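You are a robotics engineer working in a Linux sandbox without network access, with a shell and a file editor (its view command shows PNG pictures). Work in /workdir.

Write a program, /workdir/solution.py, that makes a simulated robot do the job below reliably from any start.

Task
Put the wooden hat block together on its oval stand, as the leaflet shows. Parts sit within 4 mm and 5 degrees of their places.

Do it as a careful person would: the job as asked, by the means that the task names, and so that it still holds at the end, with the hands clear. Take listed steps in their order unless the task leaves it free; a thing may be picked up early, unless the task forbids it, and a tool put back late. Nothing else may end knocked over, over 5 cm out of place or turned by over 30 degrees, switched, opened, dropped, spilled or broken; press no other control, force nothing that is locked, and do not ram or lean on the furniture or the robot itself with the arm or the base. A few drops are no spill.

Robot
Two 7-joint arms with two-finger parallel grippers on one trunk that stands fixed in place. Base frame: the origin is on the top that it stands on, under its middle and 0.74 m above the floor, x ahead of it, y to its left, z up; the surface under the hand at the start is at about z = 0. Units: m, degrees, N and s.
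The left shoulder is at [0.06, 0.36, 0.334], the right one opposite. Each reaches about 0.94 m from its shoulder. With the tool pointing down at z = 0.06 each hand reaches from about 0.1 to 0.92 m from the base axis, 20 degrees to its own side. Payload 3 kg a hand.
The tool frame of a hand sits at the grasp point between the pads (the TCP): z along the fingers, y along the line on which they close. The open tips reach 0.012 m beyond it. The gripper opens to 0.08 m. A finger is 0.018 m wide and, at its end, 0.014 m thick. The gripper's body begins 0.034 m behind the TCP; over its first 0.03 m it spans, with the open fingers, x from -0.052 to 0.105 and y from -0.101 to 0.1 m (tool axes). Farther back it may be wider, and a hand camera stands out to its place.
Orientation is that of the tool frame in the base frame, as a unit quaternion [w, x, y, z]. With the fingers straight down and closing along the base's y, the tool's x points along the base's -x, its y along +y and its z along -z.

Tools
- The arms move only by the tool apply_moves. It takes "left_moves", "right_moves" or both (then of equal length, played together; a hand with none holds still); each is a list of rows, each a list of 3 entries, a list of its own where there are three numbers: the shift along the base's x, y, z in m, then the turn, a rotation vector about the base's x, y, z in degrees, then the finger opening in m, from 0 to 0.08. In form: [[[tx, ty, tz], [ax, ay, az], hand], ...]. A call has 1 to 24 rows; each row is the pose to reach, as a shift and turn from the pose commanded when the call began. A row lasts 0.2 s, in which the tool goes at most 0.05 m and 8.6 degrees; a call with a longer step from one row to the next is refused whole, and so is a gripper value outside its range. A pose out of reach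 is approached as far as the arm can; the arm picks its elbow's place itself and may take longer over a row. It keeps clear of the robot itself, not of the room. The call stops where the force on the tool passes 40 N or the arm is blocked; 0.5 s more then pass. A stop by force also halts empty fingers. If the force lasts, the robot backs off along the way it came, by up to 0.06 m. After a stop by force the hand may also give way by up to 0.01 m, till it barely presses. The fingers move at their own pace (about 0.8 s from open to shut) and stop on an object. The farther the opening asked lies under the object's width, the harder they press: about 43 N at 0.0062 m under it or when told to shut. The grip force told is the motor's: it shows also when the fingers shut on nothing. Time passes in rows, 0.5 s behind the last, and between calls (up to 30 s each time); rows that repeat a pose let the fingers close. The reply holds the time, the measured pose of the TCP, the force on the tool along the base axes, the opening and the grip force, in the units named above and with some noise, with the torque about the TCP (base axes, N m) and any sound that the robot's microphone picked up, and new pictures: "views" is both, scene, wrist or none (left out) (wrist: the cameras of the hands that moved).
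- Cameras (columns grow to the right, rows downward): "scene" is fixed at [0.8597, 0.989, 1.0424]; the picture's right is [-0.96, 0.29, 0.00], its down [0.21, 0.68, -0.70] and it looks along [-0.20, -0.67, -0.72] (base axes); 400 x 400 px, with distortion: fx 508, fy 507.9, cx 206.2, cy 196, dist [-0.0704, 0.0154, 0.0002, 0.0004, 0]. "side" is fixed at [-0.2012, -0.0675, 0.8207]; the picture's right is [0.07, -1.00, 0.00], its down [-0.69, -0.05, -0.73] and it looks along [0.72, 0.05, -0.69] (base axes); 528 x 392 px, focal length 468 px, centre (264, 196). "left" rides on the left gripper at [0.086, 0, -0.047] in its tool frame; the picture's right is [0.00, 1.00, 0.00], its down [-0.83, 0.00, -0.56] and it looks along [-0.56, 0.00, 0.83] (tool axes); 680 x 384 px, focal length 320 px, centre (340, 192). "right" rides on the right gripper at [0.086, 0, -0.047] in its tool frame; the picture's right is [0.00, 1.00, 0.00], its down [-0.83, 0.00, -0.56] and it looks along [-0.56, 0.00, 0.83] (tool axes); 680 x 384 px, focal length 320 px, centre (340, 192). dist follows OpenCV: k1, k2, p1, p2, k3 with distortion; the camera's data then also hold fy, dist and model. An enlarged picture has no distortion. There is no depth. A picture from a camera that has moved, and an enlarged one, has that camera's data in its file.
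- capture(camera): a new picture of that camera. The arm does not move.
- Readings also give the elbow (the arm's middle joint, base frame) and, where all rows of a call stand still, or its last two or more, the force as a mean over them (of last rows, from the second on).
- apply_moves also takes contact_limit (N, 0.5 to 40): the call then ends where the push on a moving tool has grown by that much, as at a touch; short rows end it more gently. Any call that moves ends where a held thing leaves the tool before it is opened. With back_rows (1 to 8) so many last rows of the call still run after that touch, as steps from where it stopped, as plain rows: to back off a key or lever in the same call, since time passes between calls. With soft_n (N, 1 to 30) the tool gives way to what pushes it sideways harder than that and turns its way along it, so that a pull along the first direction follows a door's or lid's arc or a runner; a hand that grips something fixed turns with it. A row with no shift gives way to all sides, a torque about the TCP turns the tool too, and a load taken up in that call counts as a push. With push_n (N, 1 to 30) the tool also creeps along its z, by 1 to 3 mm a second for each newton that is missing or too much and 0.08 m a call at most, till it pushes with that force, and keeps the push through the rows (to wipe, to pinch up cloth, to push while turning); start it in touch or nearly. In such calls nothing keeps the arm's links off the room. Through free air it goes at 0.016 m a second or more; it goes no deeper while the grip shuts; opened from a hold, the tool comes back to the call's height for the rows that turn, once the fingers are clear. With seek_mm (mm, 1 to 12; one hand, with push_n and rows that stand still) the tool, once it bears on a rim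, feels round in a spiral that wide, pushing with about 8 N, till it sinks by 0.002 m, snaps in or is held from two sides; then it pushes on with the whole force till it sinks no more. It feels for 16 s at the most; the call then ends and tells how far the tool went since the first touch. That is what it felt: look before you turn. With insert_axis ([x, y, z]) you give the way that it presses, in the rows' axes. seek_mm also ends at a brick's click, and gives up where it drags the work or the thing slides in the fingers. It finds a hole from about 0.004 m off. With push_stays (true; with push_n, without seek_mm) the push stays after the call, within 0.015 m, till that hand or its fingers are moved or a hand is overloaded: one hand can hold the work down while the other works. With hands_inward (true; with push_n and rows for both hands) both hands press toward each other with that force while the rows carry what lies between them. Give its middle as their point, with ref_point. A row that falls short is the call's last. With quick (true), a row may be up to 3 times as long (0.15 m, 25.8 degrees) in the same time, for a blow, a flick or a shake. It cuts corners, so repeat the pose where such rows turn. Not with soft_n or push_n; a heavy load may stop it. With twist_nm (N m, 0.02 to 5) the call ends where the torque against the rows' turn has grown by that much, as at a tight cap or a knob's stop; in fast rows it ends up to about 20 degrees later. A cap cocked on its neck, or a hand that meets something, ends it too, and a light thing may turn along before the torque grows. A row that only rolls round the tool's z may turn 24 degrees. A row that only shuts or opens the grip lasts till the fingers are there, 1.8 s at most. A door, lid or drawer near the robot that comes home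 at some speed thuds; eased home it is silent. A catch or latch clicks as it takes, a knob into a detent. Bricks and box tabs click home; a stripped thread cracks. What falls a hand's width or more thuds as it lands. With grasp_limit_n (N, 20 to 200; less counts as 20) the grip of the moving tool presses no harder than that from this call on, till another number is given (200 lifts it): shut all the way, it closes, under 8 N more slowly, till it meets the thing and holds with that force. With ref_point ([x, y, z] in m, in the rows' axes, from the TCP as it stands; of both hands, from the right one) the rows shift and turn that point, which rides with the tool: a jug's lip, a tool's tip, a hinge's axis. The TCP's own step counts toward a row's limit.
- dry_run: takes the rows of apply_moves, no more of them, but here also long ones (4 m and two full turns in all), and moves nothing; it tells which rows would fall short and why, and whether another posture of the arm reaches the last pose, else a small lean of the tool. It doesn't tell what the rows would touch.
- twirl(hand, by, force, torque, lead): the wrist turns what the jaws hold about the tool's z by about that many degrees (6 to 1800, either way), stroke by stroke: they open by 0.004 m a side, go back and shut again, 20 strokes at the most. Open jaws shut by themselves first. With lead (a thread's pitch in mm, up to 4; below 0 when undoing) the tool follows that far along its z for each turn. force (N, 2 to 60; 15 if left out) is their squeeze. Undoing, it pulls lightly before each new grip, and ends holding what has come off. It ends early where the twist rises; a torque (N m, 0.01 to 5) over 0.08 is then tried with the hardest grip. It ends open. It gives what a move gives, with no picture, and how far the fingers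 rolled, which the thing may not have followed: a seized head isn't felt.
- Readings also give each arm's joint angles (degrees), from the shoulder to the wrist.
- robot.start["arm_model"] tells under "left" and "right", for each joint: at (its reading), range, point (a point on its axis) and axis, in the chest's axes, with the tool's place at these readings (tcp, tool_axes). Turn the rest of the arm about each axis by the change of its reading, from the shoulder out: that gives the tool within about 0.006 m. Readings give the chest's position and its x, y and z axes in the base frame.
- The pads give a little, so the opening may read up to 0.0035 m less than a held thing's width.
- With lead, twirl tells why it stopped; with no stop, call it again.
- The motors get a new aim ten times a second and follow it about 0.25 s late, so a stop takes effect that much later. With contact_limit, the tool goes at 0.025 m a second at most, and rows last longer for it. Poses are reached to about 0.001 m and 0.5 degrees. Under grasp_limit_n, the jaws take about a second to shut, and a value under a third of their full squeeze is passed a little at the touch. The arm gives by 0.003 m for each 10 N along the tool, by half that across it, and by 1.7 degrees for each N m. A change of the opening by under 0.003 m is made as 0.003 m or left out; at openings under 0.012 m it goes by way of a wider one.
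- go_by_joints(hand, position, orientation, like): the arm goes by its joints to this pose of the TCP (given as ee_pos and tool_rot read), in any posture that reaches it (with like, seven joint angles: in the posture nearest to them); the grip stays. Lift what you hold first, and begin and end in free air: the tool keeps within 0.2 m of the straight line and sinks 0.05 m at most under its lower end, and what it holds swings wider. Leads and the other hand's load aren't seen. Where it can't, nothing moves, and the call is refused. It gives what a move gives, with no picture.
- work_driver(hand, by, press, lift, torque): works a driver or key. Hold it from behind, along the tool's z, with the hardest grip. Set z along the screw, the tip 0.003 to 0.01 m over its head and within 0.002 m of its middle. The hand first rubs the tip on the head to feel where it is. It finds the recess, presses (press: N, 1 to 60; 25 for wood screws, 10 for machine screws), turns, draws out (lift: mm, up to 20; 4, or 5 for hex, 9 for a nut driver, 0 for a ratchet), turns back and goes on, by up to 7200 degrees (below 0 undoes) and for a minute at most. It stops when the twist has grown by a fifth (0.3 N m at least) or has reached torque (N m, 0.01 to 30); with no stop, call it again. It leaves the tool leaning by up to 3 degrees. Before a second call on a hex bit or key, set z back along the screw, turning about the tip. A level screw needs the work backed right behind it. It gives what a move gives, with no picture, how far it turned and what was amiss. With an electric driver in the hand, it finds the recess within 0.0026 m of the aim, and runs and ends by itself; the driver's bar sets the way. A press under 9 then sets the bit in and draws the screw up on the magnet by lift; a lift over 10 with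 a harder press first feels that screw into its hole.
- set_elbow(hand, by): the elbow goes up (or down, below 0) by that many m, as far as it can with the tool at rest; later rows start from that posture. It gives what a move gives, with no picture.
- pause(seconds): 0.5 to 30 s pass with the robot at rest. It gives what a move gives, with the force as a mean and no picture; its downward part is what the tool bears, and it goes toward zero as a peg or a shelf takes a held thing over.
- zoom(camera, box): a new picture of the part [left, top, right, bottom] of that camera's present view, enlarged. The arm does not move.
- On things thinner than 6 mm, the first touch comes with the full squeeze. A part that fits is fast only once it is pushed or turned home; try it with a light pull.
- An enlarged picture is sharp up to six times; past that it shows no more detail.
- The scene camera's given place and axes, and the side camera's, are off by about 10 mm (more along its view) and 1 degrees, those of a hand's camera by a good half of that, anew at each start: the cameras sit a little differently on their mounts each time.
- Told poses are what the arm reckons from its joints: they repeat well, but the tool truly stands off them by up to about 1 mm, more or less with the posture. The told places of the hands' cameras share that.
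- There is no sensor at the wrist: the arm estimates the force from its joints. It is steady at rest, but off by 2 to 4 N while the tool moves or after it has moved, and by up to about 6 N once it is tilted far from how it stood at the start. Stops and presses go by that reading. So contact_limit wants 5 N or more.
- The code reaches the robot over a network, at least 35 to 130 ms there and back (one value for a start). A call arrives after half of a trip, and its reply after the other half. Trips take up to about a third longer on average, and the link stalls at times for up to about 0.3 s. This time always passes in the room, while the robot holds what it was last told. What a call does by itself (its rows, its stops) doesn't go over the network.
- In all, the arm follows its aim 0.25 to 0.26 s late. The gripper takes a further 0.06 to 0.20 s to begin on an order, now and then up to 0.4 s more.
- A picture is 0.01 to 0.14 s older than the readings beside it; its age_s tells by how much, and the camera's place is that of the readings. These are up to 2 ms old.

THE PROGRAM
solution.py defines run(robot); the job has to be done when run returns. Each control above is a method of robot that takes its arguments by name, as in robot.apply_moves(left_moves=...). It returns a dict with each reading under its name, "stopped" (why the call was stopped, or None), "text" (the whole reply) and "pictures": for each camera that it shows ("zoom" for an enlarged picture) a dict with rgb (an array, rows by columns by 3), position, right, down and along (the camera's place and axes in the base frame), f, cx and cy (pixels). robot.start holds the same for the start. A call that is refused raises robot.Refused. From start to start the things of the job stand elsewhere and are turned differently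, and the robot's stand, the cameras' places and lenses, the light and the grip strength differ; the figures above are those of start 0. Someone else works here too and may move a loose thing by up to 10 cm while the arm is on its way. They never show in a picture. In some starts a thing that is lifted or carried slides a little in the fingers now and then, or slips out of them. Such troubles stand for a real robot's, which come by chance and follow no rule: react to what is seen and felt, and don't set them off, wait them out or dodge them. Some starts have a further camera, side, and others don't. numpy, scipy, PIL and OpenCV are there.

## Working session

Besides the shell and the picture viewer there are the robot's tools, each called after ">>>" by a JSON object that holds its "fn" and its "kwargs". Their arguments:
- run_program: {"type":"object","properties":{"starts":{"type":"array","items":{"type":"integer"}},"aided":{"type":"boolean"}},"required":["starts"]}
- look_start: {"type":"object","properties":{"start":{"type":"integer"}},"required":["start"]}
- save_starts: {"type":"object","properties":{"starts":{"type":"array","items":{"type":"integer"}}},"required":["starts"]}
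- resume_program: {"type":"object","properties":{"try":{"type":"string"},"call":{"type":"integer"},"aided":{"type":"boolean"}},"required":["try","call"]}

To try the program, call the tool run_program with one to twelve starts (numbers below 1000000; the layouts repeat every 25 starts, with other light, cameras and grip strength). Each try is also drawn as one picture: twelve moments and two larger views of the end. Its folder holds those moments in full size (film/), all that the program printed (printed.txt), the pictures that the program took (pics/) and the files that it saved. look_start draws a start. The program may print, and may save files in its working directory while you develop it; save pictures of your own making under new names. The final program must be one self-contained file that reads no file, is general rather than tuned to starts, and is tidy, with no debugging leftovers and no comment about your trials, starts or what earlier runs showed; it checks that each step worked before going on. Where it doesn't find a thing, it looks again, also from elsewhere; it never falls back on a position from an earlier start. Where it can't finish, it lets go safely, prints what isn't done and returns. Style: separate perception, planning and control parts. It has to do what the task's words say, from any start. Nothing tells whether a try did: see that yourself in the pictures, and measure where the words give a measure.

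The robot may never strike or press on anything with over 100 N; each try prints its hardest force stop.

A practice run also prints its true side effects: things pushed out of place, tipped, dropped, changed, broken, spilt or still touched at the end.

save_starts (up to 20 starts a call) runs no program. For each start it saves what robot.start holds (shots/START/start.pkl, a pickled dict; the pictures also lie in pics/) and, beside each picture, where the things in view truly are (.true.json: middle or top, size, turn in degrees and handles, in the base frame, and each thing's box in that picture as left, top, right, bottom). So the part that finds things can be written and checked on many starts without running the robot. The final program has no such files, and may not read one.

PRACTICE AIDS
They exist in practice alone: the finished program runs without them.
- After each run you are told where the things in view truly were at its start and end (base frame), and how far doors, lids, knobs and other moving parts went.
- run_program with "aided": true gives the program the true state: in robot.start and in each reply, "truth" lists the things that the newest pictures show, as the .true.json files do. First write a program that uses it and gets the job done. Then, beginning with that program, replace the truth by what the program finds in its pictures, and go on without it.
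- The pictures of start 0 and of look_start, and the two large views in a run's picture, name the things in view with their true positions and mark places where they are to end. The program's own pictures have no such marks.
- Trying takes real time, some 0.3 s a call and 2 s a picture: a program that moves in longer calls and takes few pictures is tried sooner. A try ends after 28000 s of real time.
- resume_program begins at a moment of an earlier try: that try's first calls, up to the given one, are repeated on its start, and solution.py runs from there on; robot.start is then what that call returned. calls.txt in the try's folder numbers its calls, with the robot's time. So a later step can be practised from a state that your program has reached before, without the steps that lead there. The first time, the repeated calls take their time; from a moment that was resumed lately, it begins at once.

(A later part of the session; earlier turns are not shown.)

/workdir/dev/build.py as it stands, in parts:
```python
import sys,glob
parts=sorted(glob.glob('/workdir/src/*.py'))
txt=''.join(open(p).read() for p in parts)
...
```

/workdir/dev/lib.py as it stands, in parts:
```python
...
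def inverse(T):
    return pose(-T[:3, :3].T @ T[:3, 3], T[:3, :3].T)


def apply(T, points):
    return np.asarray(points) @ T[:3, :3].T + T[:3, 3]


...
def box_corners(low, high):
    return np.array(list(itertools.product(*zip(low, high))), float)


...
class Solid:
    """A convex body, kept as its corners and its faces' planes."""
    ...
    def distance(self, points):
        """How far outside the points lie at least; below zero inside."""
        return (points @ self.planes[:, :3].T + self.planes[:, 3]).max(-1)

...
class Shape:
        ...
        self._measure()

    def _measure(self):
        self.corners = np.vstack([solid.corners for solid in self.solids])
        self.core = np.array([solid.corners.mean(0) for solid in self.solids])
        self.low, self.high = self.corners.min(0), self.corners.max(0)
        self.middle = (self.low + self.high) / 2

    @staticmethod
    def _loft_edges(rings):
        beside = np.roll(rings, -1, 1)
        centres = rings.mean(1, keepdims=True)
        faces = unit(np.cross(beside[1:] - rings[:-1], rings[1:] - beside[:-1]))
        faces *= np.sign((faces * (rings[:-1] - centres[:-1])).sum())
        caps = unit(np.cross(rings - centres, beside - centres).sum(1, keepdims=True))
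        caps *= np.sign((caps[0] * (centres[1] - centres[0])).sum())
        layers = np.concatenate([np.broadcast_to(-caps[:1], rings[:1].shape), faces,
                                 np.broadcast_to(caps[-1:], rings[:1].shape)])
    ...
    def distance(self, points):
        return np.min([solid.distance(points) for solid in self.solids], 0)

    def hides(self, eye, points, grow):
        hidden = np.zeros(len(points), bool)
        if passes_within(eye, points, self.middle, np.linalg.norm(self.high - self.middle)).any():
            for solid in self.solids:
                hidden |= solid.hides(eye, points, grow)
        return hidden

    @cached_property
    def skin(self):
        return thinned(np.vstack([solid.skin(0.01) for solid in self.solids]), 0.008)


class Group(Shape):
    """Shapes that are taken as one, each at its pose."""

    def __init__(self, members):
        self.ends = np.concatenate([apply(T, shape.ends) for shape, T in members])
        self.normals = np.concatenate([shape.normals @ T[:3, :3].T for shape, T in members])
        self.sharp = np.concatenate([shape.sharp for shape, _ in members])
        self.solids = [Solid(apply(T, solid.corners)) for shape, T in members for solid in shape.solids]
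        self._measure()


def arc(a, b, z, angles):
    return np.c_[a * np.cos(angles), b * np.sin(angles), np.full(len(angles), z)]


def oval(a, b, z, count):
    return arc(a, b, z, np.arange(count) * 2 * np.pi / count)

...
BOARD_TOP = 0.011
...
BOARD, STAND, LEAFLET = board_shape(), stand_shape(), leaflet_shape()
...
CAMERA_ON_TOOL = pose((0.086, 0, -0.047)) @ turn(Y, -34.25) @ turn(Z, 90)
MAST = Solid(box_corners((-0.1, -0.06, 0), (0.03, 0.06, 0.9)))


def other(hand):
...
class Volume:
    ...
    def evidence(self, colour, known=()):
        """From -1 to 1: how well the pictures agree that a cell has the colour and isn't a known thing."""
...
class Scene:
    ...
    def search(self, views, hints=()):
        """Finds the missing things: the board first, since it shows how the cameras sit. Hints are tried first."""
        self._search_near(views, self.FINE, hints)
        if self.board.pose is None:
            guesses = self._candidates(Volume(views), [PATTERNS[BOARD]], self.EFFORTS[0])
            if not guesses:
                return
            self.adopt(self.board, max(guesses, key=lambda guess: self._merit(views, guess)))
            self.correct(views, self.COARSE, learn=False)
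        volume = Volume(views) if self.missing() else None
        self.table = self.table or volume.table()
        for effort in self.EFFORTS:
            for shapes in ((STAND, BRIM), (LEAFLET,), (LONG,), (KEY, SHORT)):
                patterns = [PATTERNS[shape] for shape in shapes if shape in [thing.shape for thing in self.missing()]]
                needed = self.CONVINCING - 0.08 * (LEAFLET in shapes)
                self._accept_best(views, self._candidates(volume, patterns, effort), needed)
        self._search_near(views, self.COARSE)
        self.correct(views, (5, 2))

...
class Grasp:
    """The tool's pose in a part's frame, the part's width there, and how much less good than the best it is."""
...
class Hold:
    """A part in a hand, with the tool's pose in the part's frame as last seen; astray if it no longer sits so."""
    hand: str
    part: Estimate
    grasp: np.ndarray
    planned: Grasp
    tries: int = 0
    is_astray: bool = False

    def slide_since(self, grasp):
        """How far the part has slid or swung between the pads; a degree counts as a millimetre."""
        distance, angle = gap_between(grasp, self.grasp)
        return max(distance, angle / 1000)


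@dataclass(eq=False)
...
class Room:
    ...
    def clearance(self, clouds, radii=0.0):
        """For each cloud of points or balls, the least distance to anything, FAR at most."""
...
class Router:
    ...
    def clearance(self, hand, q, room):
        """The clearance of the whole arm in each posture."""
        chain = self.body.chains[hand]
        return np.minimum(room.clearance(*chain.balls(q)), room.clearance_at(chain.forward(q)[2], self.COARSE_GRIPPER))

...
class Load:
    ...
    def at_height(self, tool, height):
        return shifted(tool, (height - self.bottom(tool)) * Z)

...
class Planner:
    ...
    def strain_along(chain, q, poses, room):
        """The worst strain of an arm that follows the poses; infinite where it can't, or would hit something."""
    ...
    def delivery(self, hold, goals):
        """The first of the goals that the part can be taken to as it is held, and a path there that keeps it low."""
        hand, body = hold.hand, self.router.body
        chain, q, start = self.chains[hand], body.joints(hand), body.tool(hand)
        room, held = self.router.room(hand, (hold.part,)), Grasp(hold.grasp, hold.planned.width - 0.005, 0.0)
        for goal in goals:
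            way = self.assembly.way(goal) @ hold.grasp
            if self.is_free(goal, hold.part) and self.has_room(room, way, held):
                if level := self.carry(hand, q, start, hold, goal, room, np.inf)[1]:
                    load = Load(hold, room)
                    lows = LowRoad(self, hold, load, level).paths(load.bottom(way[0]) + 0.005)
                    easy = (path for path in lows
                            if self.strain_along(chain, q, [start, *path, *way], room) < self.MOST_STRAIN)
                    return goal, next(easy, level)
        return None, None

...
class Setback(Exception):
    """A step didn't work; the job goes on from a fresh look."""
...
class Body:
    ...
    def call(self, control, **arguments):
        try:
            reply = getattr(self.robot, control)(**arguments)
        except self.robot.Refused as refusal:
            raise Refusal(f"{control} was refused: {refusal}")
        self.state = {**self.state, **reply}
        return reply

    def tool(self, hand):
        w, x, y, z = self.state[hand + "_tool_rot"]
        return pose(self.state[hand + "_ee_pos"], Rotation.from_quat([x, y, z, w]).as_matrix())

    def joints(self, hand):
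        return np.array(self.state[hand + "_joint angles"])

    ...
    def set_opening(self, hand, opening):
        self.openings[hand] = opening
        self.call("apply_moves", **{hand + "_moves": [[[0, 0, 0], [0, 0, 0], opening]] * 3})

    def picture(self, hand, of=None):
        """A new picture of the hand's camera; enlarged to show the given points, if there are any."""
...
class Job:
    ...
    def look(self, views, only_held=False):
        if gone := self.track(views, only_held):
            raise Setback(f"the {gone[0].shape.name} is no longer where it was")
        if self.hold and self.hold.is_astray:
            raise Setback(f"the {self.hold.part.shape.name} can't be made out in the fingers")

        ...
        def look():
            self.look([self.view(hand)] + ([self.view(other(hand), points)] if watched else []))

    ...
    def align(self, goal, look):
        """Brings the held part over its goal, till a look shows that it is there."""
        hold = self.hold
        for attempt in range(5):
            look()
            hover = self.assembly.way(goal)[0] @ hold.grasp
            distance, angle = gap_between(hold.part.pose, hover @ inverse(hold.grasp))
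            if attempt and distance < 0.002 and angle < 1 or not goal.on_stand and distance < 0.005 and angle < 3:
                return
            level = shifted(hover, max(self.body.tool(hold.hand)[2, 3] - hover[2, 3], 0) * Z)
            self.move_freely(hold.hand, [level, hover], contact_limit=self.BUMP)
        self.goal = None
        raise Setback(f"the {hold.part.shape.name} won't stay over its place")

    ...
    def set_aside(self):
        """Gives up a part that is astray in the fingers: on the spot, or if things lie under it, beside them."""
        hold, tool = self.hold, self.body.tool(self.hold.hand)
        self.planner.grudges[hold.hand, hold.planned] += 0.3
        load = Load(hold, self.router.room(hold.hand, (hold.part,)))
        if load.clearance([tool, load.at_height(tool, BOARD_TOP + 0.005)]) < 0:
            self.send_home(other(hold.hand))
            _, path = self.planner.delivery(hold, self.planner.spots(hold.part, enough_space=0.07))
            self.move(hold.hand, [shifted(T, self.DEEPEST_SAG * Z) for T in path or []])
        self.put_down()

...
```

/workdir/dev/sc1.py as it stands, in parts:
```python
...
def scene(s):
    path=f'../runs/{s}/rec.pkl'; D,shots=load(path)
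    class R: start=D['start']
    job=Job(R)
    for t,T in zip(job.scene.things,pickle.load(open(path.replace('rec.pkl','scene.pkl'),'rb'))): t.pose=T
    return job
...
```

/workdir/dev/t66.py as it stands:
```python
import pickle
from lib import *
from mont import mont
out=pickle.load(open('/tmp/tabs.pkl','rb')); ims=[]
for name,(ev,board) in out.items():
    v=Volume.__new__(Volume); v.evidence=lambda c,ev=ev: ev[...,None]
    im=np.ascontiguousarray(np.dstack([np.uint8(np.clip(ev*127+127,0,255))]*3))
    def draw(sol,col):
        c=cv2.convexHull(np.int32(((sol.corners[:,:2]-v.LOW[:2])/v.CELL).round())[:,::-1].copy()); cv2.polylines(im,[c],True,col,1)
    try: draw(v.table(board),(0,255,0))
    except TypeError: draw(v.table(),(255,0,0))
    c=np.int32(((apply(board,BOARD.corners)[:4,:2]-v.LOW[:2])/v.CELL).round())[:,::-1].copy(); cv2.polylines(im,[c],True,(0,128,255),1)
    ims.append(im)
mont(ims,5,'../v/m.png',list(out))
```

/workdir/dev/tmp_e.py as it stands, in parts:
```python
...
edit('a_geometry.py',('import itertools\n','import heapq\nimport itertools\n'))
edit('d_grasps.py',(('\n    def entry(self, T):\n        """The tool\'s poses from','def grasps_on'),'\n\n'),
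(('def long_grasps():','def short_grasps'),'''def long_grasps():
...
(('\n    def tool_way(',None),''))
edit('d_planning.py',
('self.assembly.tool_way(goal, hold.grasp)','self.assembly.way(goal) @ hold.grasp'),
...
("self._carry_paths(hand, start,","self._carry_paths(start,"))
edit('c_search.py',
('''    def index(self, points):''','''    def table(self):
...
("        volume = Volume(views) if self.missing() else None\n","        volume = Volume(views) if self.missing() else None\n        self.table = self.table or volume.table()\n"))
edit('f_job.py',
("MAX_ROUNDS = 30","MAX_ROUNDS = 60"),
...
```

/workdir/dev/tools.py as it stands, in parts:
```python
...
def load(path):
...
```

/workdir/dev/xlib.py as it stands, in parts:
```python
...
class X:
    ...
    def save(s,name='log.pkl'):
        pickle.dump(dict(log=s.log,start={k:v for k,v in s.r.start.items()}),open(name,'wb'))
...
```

```bash
cd /workdir; sed -n 178,295p src/b_models.py
```

```text
def other(hand):
    return HANDS[hand == "left"]


class Gripper:
    """The gripper's surface in the tool frame, as one cloud of points for each convex piece."""

    FINGER = Solid([(x * half, y, z) for x in (-1, 1) for half, thick, z in
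                    ((0.009, 0.0145, 0.012), (0.0105, 0.027, -0.021), (0.0105, 0.027, -0.034))
                    for y in (0, thick)]).skin(0.004)
    BODY = [Solid(corners).skin(0.009) for corners in (
        np.vstack([oblong(0.02, 0.1, -0.034), oblong(0.032, 0.103, -0.06), oblong(0.032, 0.103, -0.1)]),
        box_corners((-0.052, -0.02, -0.075), (-0.03, 0.02, -0.04)),
        box_corners((0.07, -0.016, -0.078), (0.115, 0.016, -0.036)),
        box_corners((0.03, -0.01, -0.1), (0.09, 0.01, -0.06)))]

    @classmethod
    def fingers(cls, opening):
        return [(cls.FINGER + opening / 2 * Y) * [1, side, 1] for side in (-1, 1)]

    @classmethod
    def points(cls, opening):
        return np.vstack(cls.fingers(opening) + cls.BODY)


class Chain:
    """The kinematics of one arm. Every method works on many postures at once."""

    EASY = np.array([0.0, -10.0, 0.0, 130.0, 0.0, 62.0, 0.0])
    # Plinth, upper arm, forearm, the bulge on the forearm's inner side, wrist and flange.
    RADII = np.array([0.09, 0.072, 0.08, 0.055, 0.065, 0.058])
    BALL = 1.12 * unit([p for p in itertools.product((-1, 0, 1), repeat=3) if any(p)])

    def __init__(self, model, chest):
        self.zero = np.array(model["at"])
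        self.low, self.high = np.array(model["range"]).T
        self.points = apply(chest, model["point"])
        self.axes = unit(model["axis"]) @ chest[:3, :3].T
        self.tool = chest @ pose(model["tcp"], Rotation.from_matrix(np.array(model["tool_axes"]).T).as_matrix())
        self.shoulder = self.points[0]

    def forward(self, q):
        """The joints' points and axes and the tool's pose."""
        angles = np.radians(np.atleast_2d(q) - self.zero)
        T = np.tile(np.eye(4), (len(angles), 1, 1))
        points, axes = np.empty((2, len(angles), 7, 3))
        for j, (point, axis) in enumerate(zip(self.points, self.axes)):
            points[:, j] = T[:, :3, :3] @ point + T[:, :3, 3]
            axes[:, j] = T[:, :3, :3] @ axis
            K = np.cross(np.eye(3), axis)
            a = angles[:, j, None, None]
            step = np.zeros_like(T)
            step[:, :3, :3] = np.eye(3) + np.sin(a) * K + (1 - np.cos(a)) * (K @ K)
            step[:, :3, 3] = point - step[:, :3, :3] @ point
            step[:, 3, 3] = 1
            T = T @ step
        return points, axes, T @ self.tool

    def links(self, q):
        """Both ends of each link, and the tool's pose."""
        points, axes, T = self.forward(q)
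        shoulder, upper, elbow, wrist = points[:, 0], points[:, 2], points[:, 3], points[:, 4]
        tcp, axis = T[:, :3, 3], T[:, :3, 2]
        back, outward = np.sign(self.shoulder[1]) * axes[:, 4:6].transpose(1, 0, 2)
        ends = [(shoulder * [1, 1, 0], shoulder), (shoulder, upper), (elbow + 0.13 * (upper - shoulder), wrist),
                (wrist + 0.11 * back - 0.075 * outward, wrist - 0.06 * outward),
                (wrist, tcp - 0.207 * axis), (tcp - 0.22 * axis, tcp - 0.14 * axis)]
        return np.array(ends).transpose(2, 0, 1, 3), T

    def balls(self, q):
        """Centres and radii of balls that cover the links, but for the shoulder, which stays where it is."""
        ends = self.links(q)[0][:, 1:]
        centres = np.linspace(ends[:, :, 0], ends[:, :, 1], 6, axis=2)
        return centres.reshape(len(ends), -1, 3)[:, 2:], np.repeat(self.RADII[1:], 6)[2:]

    def clouds(self, q, opening):
        """The arm with its gripper in one posture, as a cloud of points for each convex piece."""
        (ends,), (T,) = self.links(q)
        return ([(pair[:, None] + radius * self.BALL).reshape(-1, 3) for pair, radius in zip(ends, self.RADII)]
                + [apply(T, cloud) for cloud in Gripper.fingers(opening) + Gripper.BODY])

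    def follow(self, q, goals, rounds=12, ease=0.0):
        """Postures near q that reach the goals, and whether they do."""
        goals = np.reshape(goals, (-1, 4, 4))
        q = np.array(np.broadcast_to(q, (len(goals), 7)), float)
        for left in range(rounds, -1, -1):
            points, axes, T = self.forward(q)
            spin = Rotation.from_matrix(goals[:, :3, :3] @ T[:, :3, :3].transpose(0, 2, 1)).as_rotvec()
            error = np.c_[goals[:, :3, 3] - T[:, :3, 3], 0.3 * spin]
            if not left:
                return q, np.linalg.norm(error, axis=1) < 0.002
            J = np.concatenate([np.cross(axes, T[:, None, :3, 3] - points), 0.3 * axes], 2)
            pull = np.radians(self.EASY - q) * [0, 0.5, 1, 0, 0.3, 0, 0] * ease * (left > 3)
            error = error - np.einsum("nji,nj->ni", J, pull)
            step = pull + (J @ np.linalg.solve(J.transpose(0, 2, 1) @ J + 2e-4 * np.eye(6), error[..., None]))[..., 0]
            step /= np.maximum(1, np.abs(step).max(1, keepdims=True) / 0.5)
            q = np.clip(q + np.degrees(step), self.low + 2, self.high - 2)

    def postures(self, goals):
        """For each goal the easy, elbow-up posture, and whether it reaches."""
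        goals = np.reshape(goals, (-1, 4, 4))
        q = np.tile(self.EASY, (len(goals), 1))
        reach = goals[:, :3, 3] - 0.2 * goals[:, :3, 2] - self.shoulder
        ahead = self.forward(self.EASY)[2][0, :3, 3] - self.shoulder
        q[:, 0] = np.degrees(np.arctan2(reach[:, 1], reach[:, 0]) - np.arctan2(ahead[1], ahead[0])) * self.axes[0, 2]
        _, axes, T = self.forward(q)
        quats = Rotation.from_matrix(goals[:, :3, :3] @ T[:, :3, :3].transpose(0, 2, 1)).as_quat()
        roll = np.degrees(2 * np.arctan2((quats[:, :3] * axes[:, 6]).sum(1), quats[:, 3]))
        middle = (self.low[6] + self.high[6]) / 2
        q[:, 6] = (roll - middle + 180) % 360 - 180 + middle
        return self.follow(q, goals, rounds=22, ease=0.4)

    def strain(self, q):
        """Zero for postures well inside the joints' ranges, one at a limit or with the arm stretched out."""
        room = np.minimum(q - self.low - [0, 0, 0, 25, 0, 0, 0], self.high - q)
        return np.clip(1 - room / [30, 20, 30, 20, 30, 25, 35], 0, None).max(-1)
```

```bash
cd /workdir/dev; export OMP_NUM_THREADS=1 OPENBLAS_NUM_THREADS=1; rm -rf src_065; cp -r ../src src_065; python - <<'E'
def rep(f,a,b):
    p='/workdir/src/'+f; s=open(p).read(); assert s.count(a)==1,(f,a,s.count(a)); open(p,'w').write(s.replace(a,b))
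rep('c_search.py','''    @cached_property
    def table_top(self):
        """Which columns of cells stand on the table."""
        bare = cv2.morphologyEx(np.uint8(self.evidence("table")[..., 0] > 0.3), cv2.MORPH_OPEN, np.ones((5, 5)))
        patches = [c for c in cv2.findContours(bare, cv2.RETR_EXTERNAL, cv2.CHAIN_APPROX_SIMPLE)[0]
                   if cv2.contourArea(c) * self.CELL ** 2 > 0.01]
        if not patches:
            return np.ones(bare.shape, bool)
        return cv2.fillConvexPoly(0 * bare, cv2.convexHull(np.vstack(patches)), 1) > 0

    def table(self):
        """The space over and under the table."""
        outline = np.argwhere(self.table_top) * self.CELL + self.LOW[:2]
        return Solid(np.vstack([np.c_[outline, np.full(len(outline), z)] for z in (-1, 1)]))
''','''    @cached_property
    def bare(self):
        """Which columns of cells stand on something of the table's colour."""
        return cv2.morphologyEx(np.uint8(self.evidence("table")[..., 0] > 0.3), cv2.MORPH_OPEN, np.ones((5, 5)))

    @cached_property
    def table_top(self):
        """Which columns of cells may stand on the table."""
        patches = [c for c in cv2.findContours(self.bare, cv2.RETR_EXTERNAL, cv2.CHAIN_APPROX_SIMPLE)[0]
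                   if cv2.contourArea(c) * self.CELL ** 2 > 0.01]
        if not patches:
            return np.ones(self.bare.shape, bool)
        return cv2.fillConvexPoly(0 * self.bare, cv2.convexHull(np.vstack(patches)), 1) > 0

    def table(self, board):
        """The space over and under the table: the board's, and that of the bare patches that border on the board."""
        patches = cv2.connectedComponents(self.bare)[1][self.bare > 0]
        points = np.pad(np.argwhere(self.bare), ((0, 0), (0, 1))) * self.CELL + self.LOW
        bordering = patches[BOARD.distance(apply(inverse(board), points)) < 0.03]
        outline = np.vstack([points[np.isin(patches, bordering)], apply(board, BOARD.corners)]) * [1, 1, 0]
        return Solid(np.vstack([outline - Z, outline + Z]))
''')
rep('c_search.py','self.table = self.table or volume.table()','self.table = self.table or volume.table(self.board.pose)')
rep('e_control.py','''        self.openings[hand] = opening
        self.call("apply_moves", **{hand + "_moves": [[[0, 0, 0], [0, 0, 0], opening]] * 3})
''','''        self.call("apply_moves", **{hand + "_moves": [[[0, 0, 0], [0, 0, 0], opening]] * 3})
        self.openings[hand] = opening
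''')
rep('d_grasps.py','''    is_astray: bool = False

''','''    is_astray: bool = False

    @property
    def actual(self):
        """The grasp as it now is, for judging the room that the fingers need to let go."""
        return Grasp(self.grasp, self.planned.width - 0.005, 0.0)

''')
rep('d_planning.py','''        room, held = self.router.room(hand, (hold.part,)), Grasp(hold.grasp, hold.planned.width - 0.005, 0.0)
''','''        room = self.router.room(hand, (hold.part,))
''')
rep('d_planning.py','self.has_room(room, way, held):','self.has_room(room, way, hold.actual):')
rep('d_planning.py','''    @staticmethod
    def has_room(''','''    def can_lower(self, hold, goal):
        """Whether gripper and arm stay clear on the way from here down into the goal, as the part is now held."""
        hand, body = hold.hand, self.router.body
        room, way = self.router.room(hand, (hold.part,)), self.assembly.way(goal) @ hold.grasp
        strain = self.strain_along(self.chains[hand], body.joints(hand), [body.tool(hand), *way], room)
        return strain < np.inf and self.has_room(room, way, hold.actual)

    @staticmethod
    def has_room(''')
rep('f_job.py','''            look()
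            hover = self.assembly.way(goal)[0] @ hold.grasp
''','''            look()
            if hold.slide_since(hold.planned.pose) > self.SMALL_SLIDE and not self.planner.can_lower(hold, goal):
                raise Setback(f"the {hold.part.shape.name} slid so far that the hand has no room to set it down")
            hover = self.assembly.way(goal)[0] @ hold.grasp
''')
rep('f_job.py','''on the spot, or if things lie under it, beside them."""''','''on the spot, unless things or the table's edge are there."""''')
rep('f_job.py','''        if load.clearance([tool, load.at_height(tool, BOARD_TOP + 0.005)]) < 0:
''','''        at_edge = self.scene.table.distance(tool[None, :3, 3])[0] > -0.05
        if at_edge or load.clearance([tool, load.at_height(tool, BOARD_TOP + 0.005)]) < 0:
''')
E
python build.py; sed -n 1,149p ../src/a_geometry.py | grep -n -A32 "^class Solid"; grep -n -A12 "def distance" ../src/b_models.py; time python t66.py; awk 'length>120' lib.py
```

```text
102:class Solid:
103-    """A convex body, kept as its corners and its faces' planes."""
104-
105-    def __init__(self, points):
106-        self.hull = ConvexHull(points)
107-        self.corners = self.hull.points[self.hull.vertices]
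108-        planes = self.hull.equations
109-        self.planes = planes[np.unique(planes.round(4), axis=0, return_index=True)[1]]
110-        self.centre = (self.corners.min(0) + self.corners.max(0)) / 2
111-        self.radius = np.linalg.norm(self.corners - self.centre, axis=1).max()
112-
113-    def distance(self, points):
114-        """How far outside the points lie at least; below zero inside."""
115-        return (points @ self.planes[:, :3].T + self.planes[:, 3]).max(-1)
116-
117-    def _crossing(self, origins, rays, grow=0.0):
118-        """At what share of each ray from its origin it enters the body, and at what it leaves."""
119-        height = origins @ self.planes[:, :3].T + self.planes[:, 3] - grow
120-        rate = rays @ self.planes[:, :3].T
121-        crossing = -height / np.where(np.abs(rate) < 1e-12, 1e-12, rate)
122-        return np.where(rate <= -1e-12, crossing, -np.inf).max(1), np.where(rate > -1e-12, crossing, np.inf).min(1)
123-
124-    def entry(self, points, direction):
125-        """How far the points can go in that direction till the first one touches the body."""
126-        enter, leave = self._crossing(points, direction)
127-        return enter[enter < leave].min(initial=np.inf)
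128-
129-    def hides(self, eye, points, grow=0.0):
130-        """Which of the sight lines from the eye to the points pass through the body."""
131-        near = passes_within(eye, points, self.centre, self.radius + max(2 * grow, 0))
132-        hidden = np.zeros(len(points), bool)
133-        if near.any():
134-            enter, leave = self._crossing(eye, points[near] - eye, grow)
48:    def distance(self, points):
49-        return np.min([solid.distance(points) for solid in self.solids], 0)
50-
51-    def hides(self, eye, points, grow):
52-        hidden = np.zeros(len(points), bool)
53-        if passes_within(eye, points, self.middle, np.linalg.norm(self.high - self.middle)).any():
54-            for solid in self.solids:
55-                hidden |= solid.hides(eye, points, grow)
56-        return hidden
57-
58-    @cached_property
59-    def skin(self):
60-        return thinned(np.vstack([solid.skin(0.01) for solid in self.solids]), 0.008)
real	0m1.382s
user	0m1.209s
sys	0m0.104s
```

View /workdir/v/m.png

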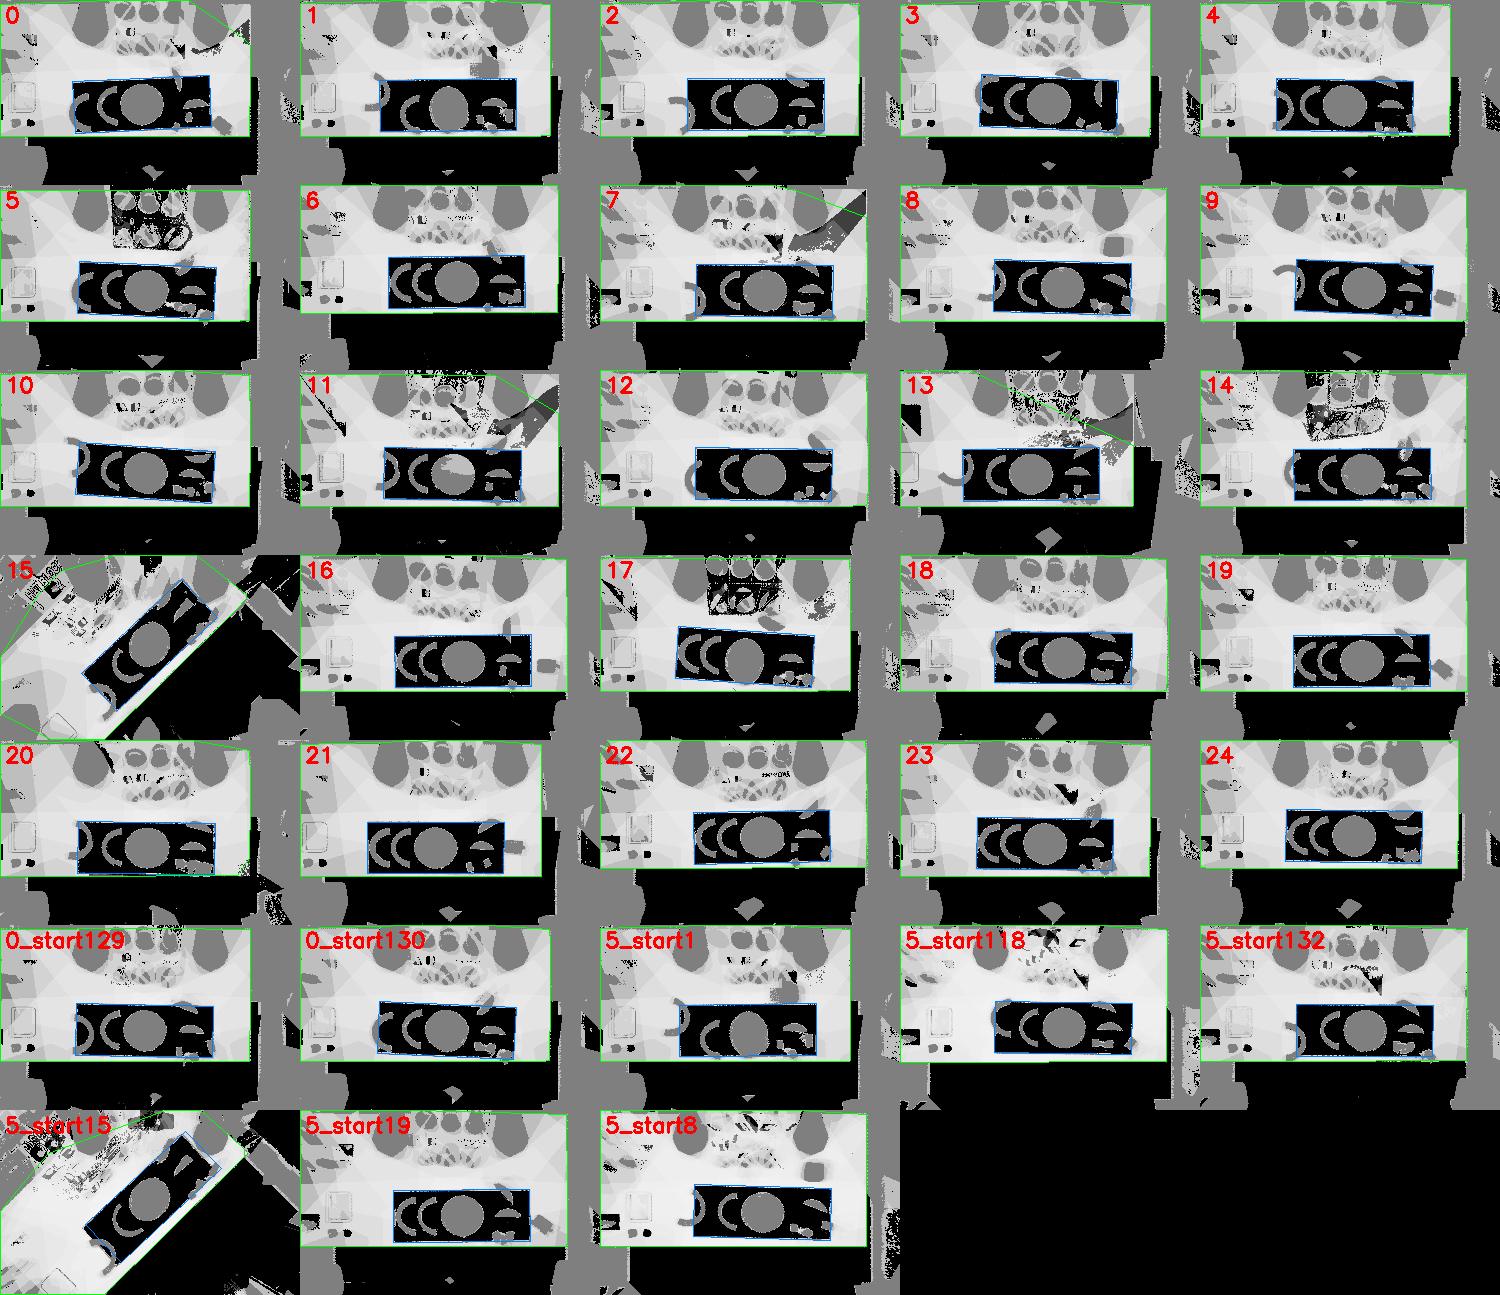

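```bash
cd /workdir; grep -n "\.table\b\|table_top" src/*.py; cat src/d_righting.py
```

```text
src/c_search.py:77:    def table_top(self):
src/c_search.py:119:        spots = np.argwhere((evidence[..., level] > 0.25) & volume.table_top)
src/c_search.py:204:        self.last_seen, self.table = {}, None
src/c_search.py:309:        self.table = self.table or volume.table(self.board.pose)
src/d_planning.py:255:        self.harm = self._harm(planner.scene.table)
src/d_righting.py:158:        overhangs = self.scene.table.distance(poses[:, :3, 3])
src/f_job.py:376:        at_edge = self.scene.table.distance(tool[None, :3, 3])[0] > -0.05


# ======================================================================================
# Planning: what the jaws can't take is pushed with the shut fingertips. A long piece on its
# side is too wide for them: it goes with its foot against the board's edge, and up over that
# ======================================================================================

@dataclass(eq=False)
class Push:
    """The poses that a part goes through, and for each way of pointing the shut fingers, those of the tool.

    The tool's poses from the level one on are the arc that tips the part up, if the push ends with that.
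    """
    motion: np.ndarray
    tools: np.ndarray
    level: int

    @property
    def tips_up(self):
        return self.tools.shape[1] > self.level


@dataclass
class Stroke:
    """A push as one arm is to make it, and where that leaves the part."""
    hand: str
    posture: np.ndarray
    tools: np.ndarray
    arc: np.ndarray
    result: np.ndarray


class Resting:
    """A part in one way of resting, and how a fingertip can push it.

    Its poses are those of a level frame on the floor under its centre of mass.
    A spot to push on is the heading of the push, and how far to the left of the centre of mass it acts.
    """

    RUN_UP = 0.012
    OVERRUN = 0.005
    FIST = Gripper.points(0.0)
    POINTINGS = [turn(Z, bearing) @ turn(Y, lean) @ turn(Z, roll) @ TOOL_DOWN for roll in range(0, 360, 30)
                 for bearing, lean in [(0, 0), *itertools.product(range(0, 360, 45), (18, 34, 50))]]

    def __init__(self, shape, rest, height, spots):
        """Takes the part's pose in that frame, and the height and the spots to push at."""
        self.rest, self.height, self.spots = rest, height, spots
        self.solid = Solid(apply(rest, shape.corners))
        self.skin = self.solid.skin(0.015)
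        self.base = self.skin[self.skin[:, 2] < BOARD_TOP + 0.002]

    def _touching(self, T, ahead):
        """The tool brought up to the part from behind T; None unless a finger's back meets it, clear of the pads."""
        T = shifted(T, -0.15 * ahead)
        T = shifted(T, min(self.solid.entry(apply(T, self.FIST), ahead), 0.3) * ahead)
        gaps = self.solid.distance(apply(T, self.FIST))
        pads, body = np.abs(self.FIST[:, 1]) < 0.0075, self.FIST[:, 2] < -0.03
        return T if gaps[pads].min() > 0.0015 and gaps[body].min() > 0.004 else None

    def _fingertip(self, T, ahead):
        """The foremost and lowest point of the fingers, in the tool's frame."""
        tips = self.FIST[self.FIST[:, 2] > 0.011]
        reach = apply(T, tips) @ (ahead - Z)
        return tips[reach > reach.max() - 0.001].mean(0)

    @cached_property
    def touches(self):
        touches = {}
        for bearing, side in self.spots:
            ahead, left = turn(Z, bearing)[:3, :2].T
            point = side * left + self.height * Z
            tools = [shifted(T, point - apply(T, self._fingertip(T, ahead))) for T in self.POINTINGS]
            tools = [self._touching(T, ahead) for T in tools if apply(T, self.FIST)[:, 2].min() > 0.004]
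            touches[bearing, side] = np.reshape([T for T in tools if T is not None], (-1, 4, 4))
        return touches

    def push(self, spot, motion, touches=None, beyond=OVERRUN):
        """The tool runs up to the spot, goes along with the part, and a little beyond."""
        ahead = turn(Z, spot[0])[:3, 0]
        path = np.array([pose(-self.RUN_UP * ahead), *motion, motion[-1] @ pose(beyond * ahead)])
        return Push(np.array(motion), path @ (self.touches[spot] if touches is None else touches)[:, None], len(path))


class Lying(Resting):
    """The long piece on its flat or its curved side, with its frame's x toward its foot."""

    FOOT = 0.048
    FEEL = 0.011
    TIPPINGS = np.linspace(0, 84, 13)
    CROWN = (0, 0)
    SPOTS = [CROWN, (0, -0.035), (0, 0.035), (90, 0), (-90, 0), *((180, y) for y in (0, -0.02, 0.02, -0.055, 0.055))]

    def __init__(self, up, height, gyration):
        """Takes the way that its curved side faces, the height to push at, and how widely its weight is spread."""
        super().__init__(LONG, pose((self.FOOT, 0, LONG.high[1]), np.c_[-up * Y, up * Z, -X]), height, self.SPOTS)
        self.gyration = gyration

    @cached_property
    def slides(self):
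        """A push beside the centre of mass turns the piece about a point on the other side of it."""
        pushes = []
        for (bearing, side), length in itertools.product(self.spots, (0.025, 0.06)):
            left = turn(Z, bearing)[:3, 1]
            pivot = -self.gyration ** 2 / (side or 1e-5) * left
            lever = self.touches[bearing, side][:, :2, 3].mean(0) - pivot[:2]
            angle = np.degrees(length / np.linalg.norm(lever)) * np.sign(pivot @ left)
            pushes.append(self.push((bearing, side), [spun(np.eye(4), pivot, a) for a in np.linspace(0, angle, 4)]))
        return pushes

    @cached_property
    def tipping(self):
        return np.array([spun(np.eye(4), self.FOOT * X + BOARD_TOP * Z, angle, Y) for angle in self.TIPPINGS])

    def _arc(self, first):
        """The fingertip lifts the crown round, while the tool leans ahead as little as will keep the pads clear."""
        tip = apply(first, self._fingertip(first, X))
        for lean in range(0, 61, 10):
            turns = self.TIPPINGS * (lean / self.TIPPINGS[-1] - 1)
            touching = (self._touching(spun(first, tip, angle, Y), X) for angle in turns[::-1])
            touching = list(itertools.takewhile(lambda T: T is not None, touching))
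            if len(touching) == len(turns):
                return self.tipping @ touching[::-1]
        return None

    @cached_property
    def arcs(self):
        return np.array([path for path in map(self._arc, self.touches[self.CROWN]) if path is not None])

    def tip_up(self, motion):
        """A push on the crown that brings the foot flush with the edge, and then tips the piece up."""
        push, flush = self.push(self.CROWN, motion, self.arcs[:, 0], self.FEEL), motion[-1]
        return Push(np.vstack([motion, flush @ self.tipping]), np.hstack([push.tools, flush @ self.arcs]), push.level)


class Pusher:
    """Tells which pushes a part has room for, and how an arm can make them."""

    COARSE_FIST = thinned(Resting.FIST, 0.012)

    def __init__(self, planner, part, resting):
        self.planner, self.scene, self.part, self.resting = planner, planner.scene, part, resting
        self.rooms = {hand: planner.router.room(hand, (part,), other_at_home=True) for hand in HANDS}
        self.obstacles = Room([thing for thing in self.scene.found() if thing not in (part, self.scene.board)],
                              [MAST] + [Solid(planner.router.body.clouds(hand)[0]) for hand in HANDS])

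    def _on_board(self, points):
        """How far inside the board's outline the points are."""
        return (BOARD.high[:2] - np.abs(apply(inverse(self.scene.board.pose), points)[..., :2])).min(-1)

    def _has_way(self, start, push):
        """Whether the part stays on the table, meets nothing, and doesn't have to climb onto the board."""
        poses = start @ push.motion
        gaps = self.obstacles.clearance_at(shifted(poses, 0.008 * Z), self.resting.skin)
        overlaps = np.array([self._on_board(apply(T, self.resting.base)).max() for T in poses])
        if self._on_board(start[:3, 3]) < 0 and overlaps.max() > max(overlaps[0], 0) + 0.006 and not push.tips_up:
            return False
        overhangs = self.scene.table.distance(poses[:, :3, 3])
        return gaps.min() > min(0.005, gaps[0] - 0.001) and overhangs[-1] < max(-0.08, overhangs[0] - 0.01)

    def _stroke(self, start, push):
        """The easiest way for an arm to make the push, or None."""
        if not len(push.tools) or not self._has_way(start, push):
            return None
        paths, options = start @ push.tools, []
        for hand, room in self.rooms.items():
            gaps = room.clearance_at(paths[:, [0, -1]], self.COARSE_FIST).reshape(-1, 2).min(1)
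            clear = paths[gaps > 0.003]
            costs = self.planner.reach_costs(hand, clear[:, [0, -1]], room).reshape(-1, 2).sum(1) if len(clear) else []
            options += [(cost + path[0, 2, 2], hand, path) for cost, path in zip(costs, clear) if cost < np.inf]
        for _, hand, path in sorted(options, key=lambda option: option[0])[:10]:
            way = [*self.planner.approach(path[0]), *path, *self.planner.approach(path[-1])[::-1]]
            chain, room = self.planner.chains[hand], self.rooms[hand]
            (q,), _ = chain.postures(way[0])
            if (room.clearance_at(in_steps(way), Resting.FIST).min() > 0.003
                    and self.planner.strain_along(chain, q, way, room) < Planner.MOST_STRAIN):
                return Stroke(hand, q, *np.split(path, [push.level]), start @ push.motion[-1] @ self.resting.rest)
        return None


class Nudger(Pusher):
    """Pushes a part that the jaws can't get at straight ahead, to where it can best be taken."""

    SPOTS = [(bearing, 0) for bearing in range(0, 360, 30)]
    MOST_NUDGES = 6

    def __init__(self, planner, part):
        middle, floor = apply(part.pose, part.shape.core[0]), apply(part.pose, part.shape.corners)[:, 2].min()
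        self.start = pose([*middle[:2], floor]) @ turn(Z, heading(min(part.pose[:3, :3].T, key=lambda a: abs(a[2]))))
        super().__init__(planner, part, Resting(part.shape, inverse(self.start) @ part.pose, 0.022, self.SPOTS))

    @staticmethod
    def can_push(part):
        return part.shape is not BRIM and part.pose is not None

    def next_stroke(self):
        self.planner.grudges["nudges", self.part] += 1
        if self.planner.grudges["nudges", self.part] > self.MOST_NUDGES:
            return None
        pushes = [self.resting.push(spot, [pose(d * turn(Z, spot[0])[:3, 0]) for d in np.linspace(0, length, 5)])
                  for spot in self.SPOTS for length in (0.04, 0.09)]
        strokes = [stroke for push in pushes if (stroke := self._stroke(self.start, push))]
        return min(strokes, key=self._awkwardness, default=None)

    def _awkwardness(self, stroke):
        """The cost of the third best way to take the part afterward; without three, how cramped its place is."""
        room = Room([thing for thing in self.scene.found() if thing is not self.part])
        costs = sorted(cost for cost, _, _ in self.planner.picks(self.part.shape, stroke.result, room))
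        gap = self.obstacles.clearance(stroke.result[None, None, :3, 3], 0.15)[0]
        place = stroke.result[:2, 3]
        reach = min(np.linalg.norm(place - chain.shoulder[:2]) for chain in self.planner.chains.values())
        return costs[2] if len(costs) > 2 else 20 - len(costs) - gap + 3 * max(abs(reach - 0.5) - 0.1, 0)


class Righter(Pusher):
    """Searches for the fewest pushes that stand a lying long piece on the board."""

    FLAT_DOWN, CURVE_DOWN = Lying(1, 0.016, 0.05), Lying(-1, 0.03, 0.028)
    MOST_TRIALS = 900

    def __init__(self, planner, part):
        super().__init__(planner, part, self.FLAT_DOWN if part.pose[2, 1] > 0 else self.CURVE_DOWN)
        self.start = self._settled(pose(apply(part.pose, Lying.FOOT * Z)) @ turn(Z, heading(-part.pose[:3, 2])))
        halves = np.tile(BOARD.high[:2], 2)
        self.edges = [(self.scene.board.pose @ turn(Z, 90 * i) @ pose(-halves[i] * X), halves[i - 1]) for i in range(4)]

    @staticmethod
    def is_lying(part):
        return part.shape is LONG and part.pose is not None and abs(part.pose[2, 1]) > 0.8

    def _settled(self, T):
        return shifted(T, (BOARD_TOP * (self._on_board(T[:3, 3]) > 0) - T[2, 3]) * Z)

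    def _dockings(self, start):
        """With its foot near an edge, the push that brings it flush; a short one can tip the piece up too."""
        for edge, half in self.edges:
            local = inverse(edge) @ start
            yaw = heading(local[:3, 0])
            corner = apply(local, (Lying.FOOT, -np.sign(yaw) * self.resting.base[:, 1].max(), 0))
            gap = -corner[0] / np.cos(np.radians(yaw))
            touching = local @ pose(gap * X)
            flush = spun(touching, corner + gap * local[:3, 0], -yaw)
            if abs(yaw) < 25 and -0.004 < gap < 0.06 and abs(flush[1, 3]) < half - 0.04:
                motion = inverse(local) @ [local, touching, flush]
                yield self.resting.push(Lying.CROWN, motion)
                if abs(yaw) < 8 and gap < 0.015:
                    yield self.resting.tip_up(motion)

    def _berths(self, edge, half):
        """The poses against one of the board's edges from which the piece can be tipped up."""
        poses = [edge @ pose((-Lying.FOOT, y, 0)) for y in np.arange(0.05 - half, half - 0.04, 0.03)]
        tip_up = self.resting.tip_up([np.eye(4)])
        return [T for T in poses if gap_between(T, self.start)[0] < 0.45 and self._stroke(T, tip_up)]

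    @staticmethod
    def _to_go(T, berths):
        return min(distance + angle / 900 for distance, angle in (gap_between(T, berth) for berth in berths))

    @staticmethod
    def _cell(T):
        return (*np.round(T[:3, 3] / 0.012), round(heading(T[:3, 0]) / 8))

    def next_stroke(self):
        """The first push toward the nearest edge to tip the piece up at; edges that it had no way to come last."""
        grudges = self.planner.grudges
        edges = {i: berths for i, edge in enumerate(self.edges) if (berths := self._berths(*edge))}
        for i in sorted(edges, key=lambda i: (grudges["edge", i], self._to_go(self.start, edges[i]))):
            if stroke := self._first_stroke(edges[i]):
                return stroke
            grudges["edge", i] += 1
        return None

    def _first_stroke(self, berths):
        """The first push of the best series; one that was made twice from the same place isn't tried again."""
        order, seen, frontier, grudges = itertools.count(), set(), [], self.planner.grudges

        def branch(start, pushes_so_far, first):
            for push in [*self._dockings(start), *self.resting.slides]:
                guess = -np.inf if push.tips_up else pushes_so_far + 35 * self._to_go(start @ push.motion[-1], berths)
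                heapq.heappush(frontier, (guess, next(order), start, push, pushes_so_far + 1, first))

        branch(self.start, 0, None)
        for _ in range(self.MOST_TRIALS):
            if not frontier:
                break
            _, _, start, push, count, first = heapq.heappop(frontier)
            end = start @ push.motion[-1]
            cell, step = (self._cell(end), push.level), (self._cell(start), self._cell(end))
            if cell not in seen and grudges[step] < 2 and (stroke := self._stroke(start, push)):
                first = first or (stroke, step)
                if push.tips_up:
                    grudges[first[1]] += 1
                    return first[0]
                seen.add(cell)
                branch(self._settled(end), count, first)
        return None
```

```bash
cd /workdir/dev; export OMP_NUM_THREADS=1 OPENBLAS_NUM_THREADS=1; sed -n 168,180p ../src/b_models.py; python - <<'E'
def rep(f,a,b):
    p='/workdir/src/'+f; s=open(p).read(); assert s.count(a)==1,(f,a,s.count(a)); open(p,'w').write(s.replace(a,b))
rep('b_models.py','''MAST = Solid(box_corners((-0.1, -0.06, 0), (0.03, 0.06, 0.9)))
''','''MAST = Solid(box_corners((-0.1, -0.06, 0), (0.03, 0.06, 0.9)))
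FEET = np.array([(0.06, 0.36, 0), (0.06, -0.36, 0)])
''')
rep('c_search.py','''"""The space over and under the table: the board's, and that of the bare patches that border on the board."""''',
'''"""The space over and under the table, which bears the arms, the board and the bare patches round that."""''')
rep('c_search.py','''np.vstack([points[np.isin(patches, bordering)], apply(board, BOARD.corners)]) * [1, 1, 0]''',
'''np.vstack([FEET, apply(board, BOARD.corners), points[np.isin(patches, bordering)]]) * [1, 1, 0]''')
E
python build.py; python t66.py; awk 'length>120' lib.py; python -c "
from PIL import Image
im=Image.open('../v/m.png'); im.crop((0,0,1500,740)).save('../v/m.png')"
```

```text
BOARD, STAND, LEAFLET = board_shape(), stand_shape(), leaflet_shape()
BRIM, LONG, SHORT, KEY = brim_shape(), long_shape(), short_shape(), key_shape()
LEAFLET_ORDER = (BRIM, BRIM, LONG, LONG, SHORT, SHORT, KEY)

HANDS = ("left", "right")
FULL_OPENING = 0.08
CAMERA_ON_TOOL = pose((0.086, 0, -0.047)) @ turn(Y, -34.25) @ turn(Z, 90)
MAST = Solid(box_corners((-0.1, -0.06, 0), (0.03, 0.06, 0.9)))


def other(hand):
```

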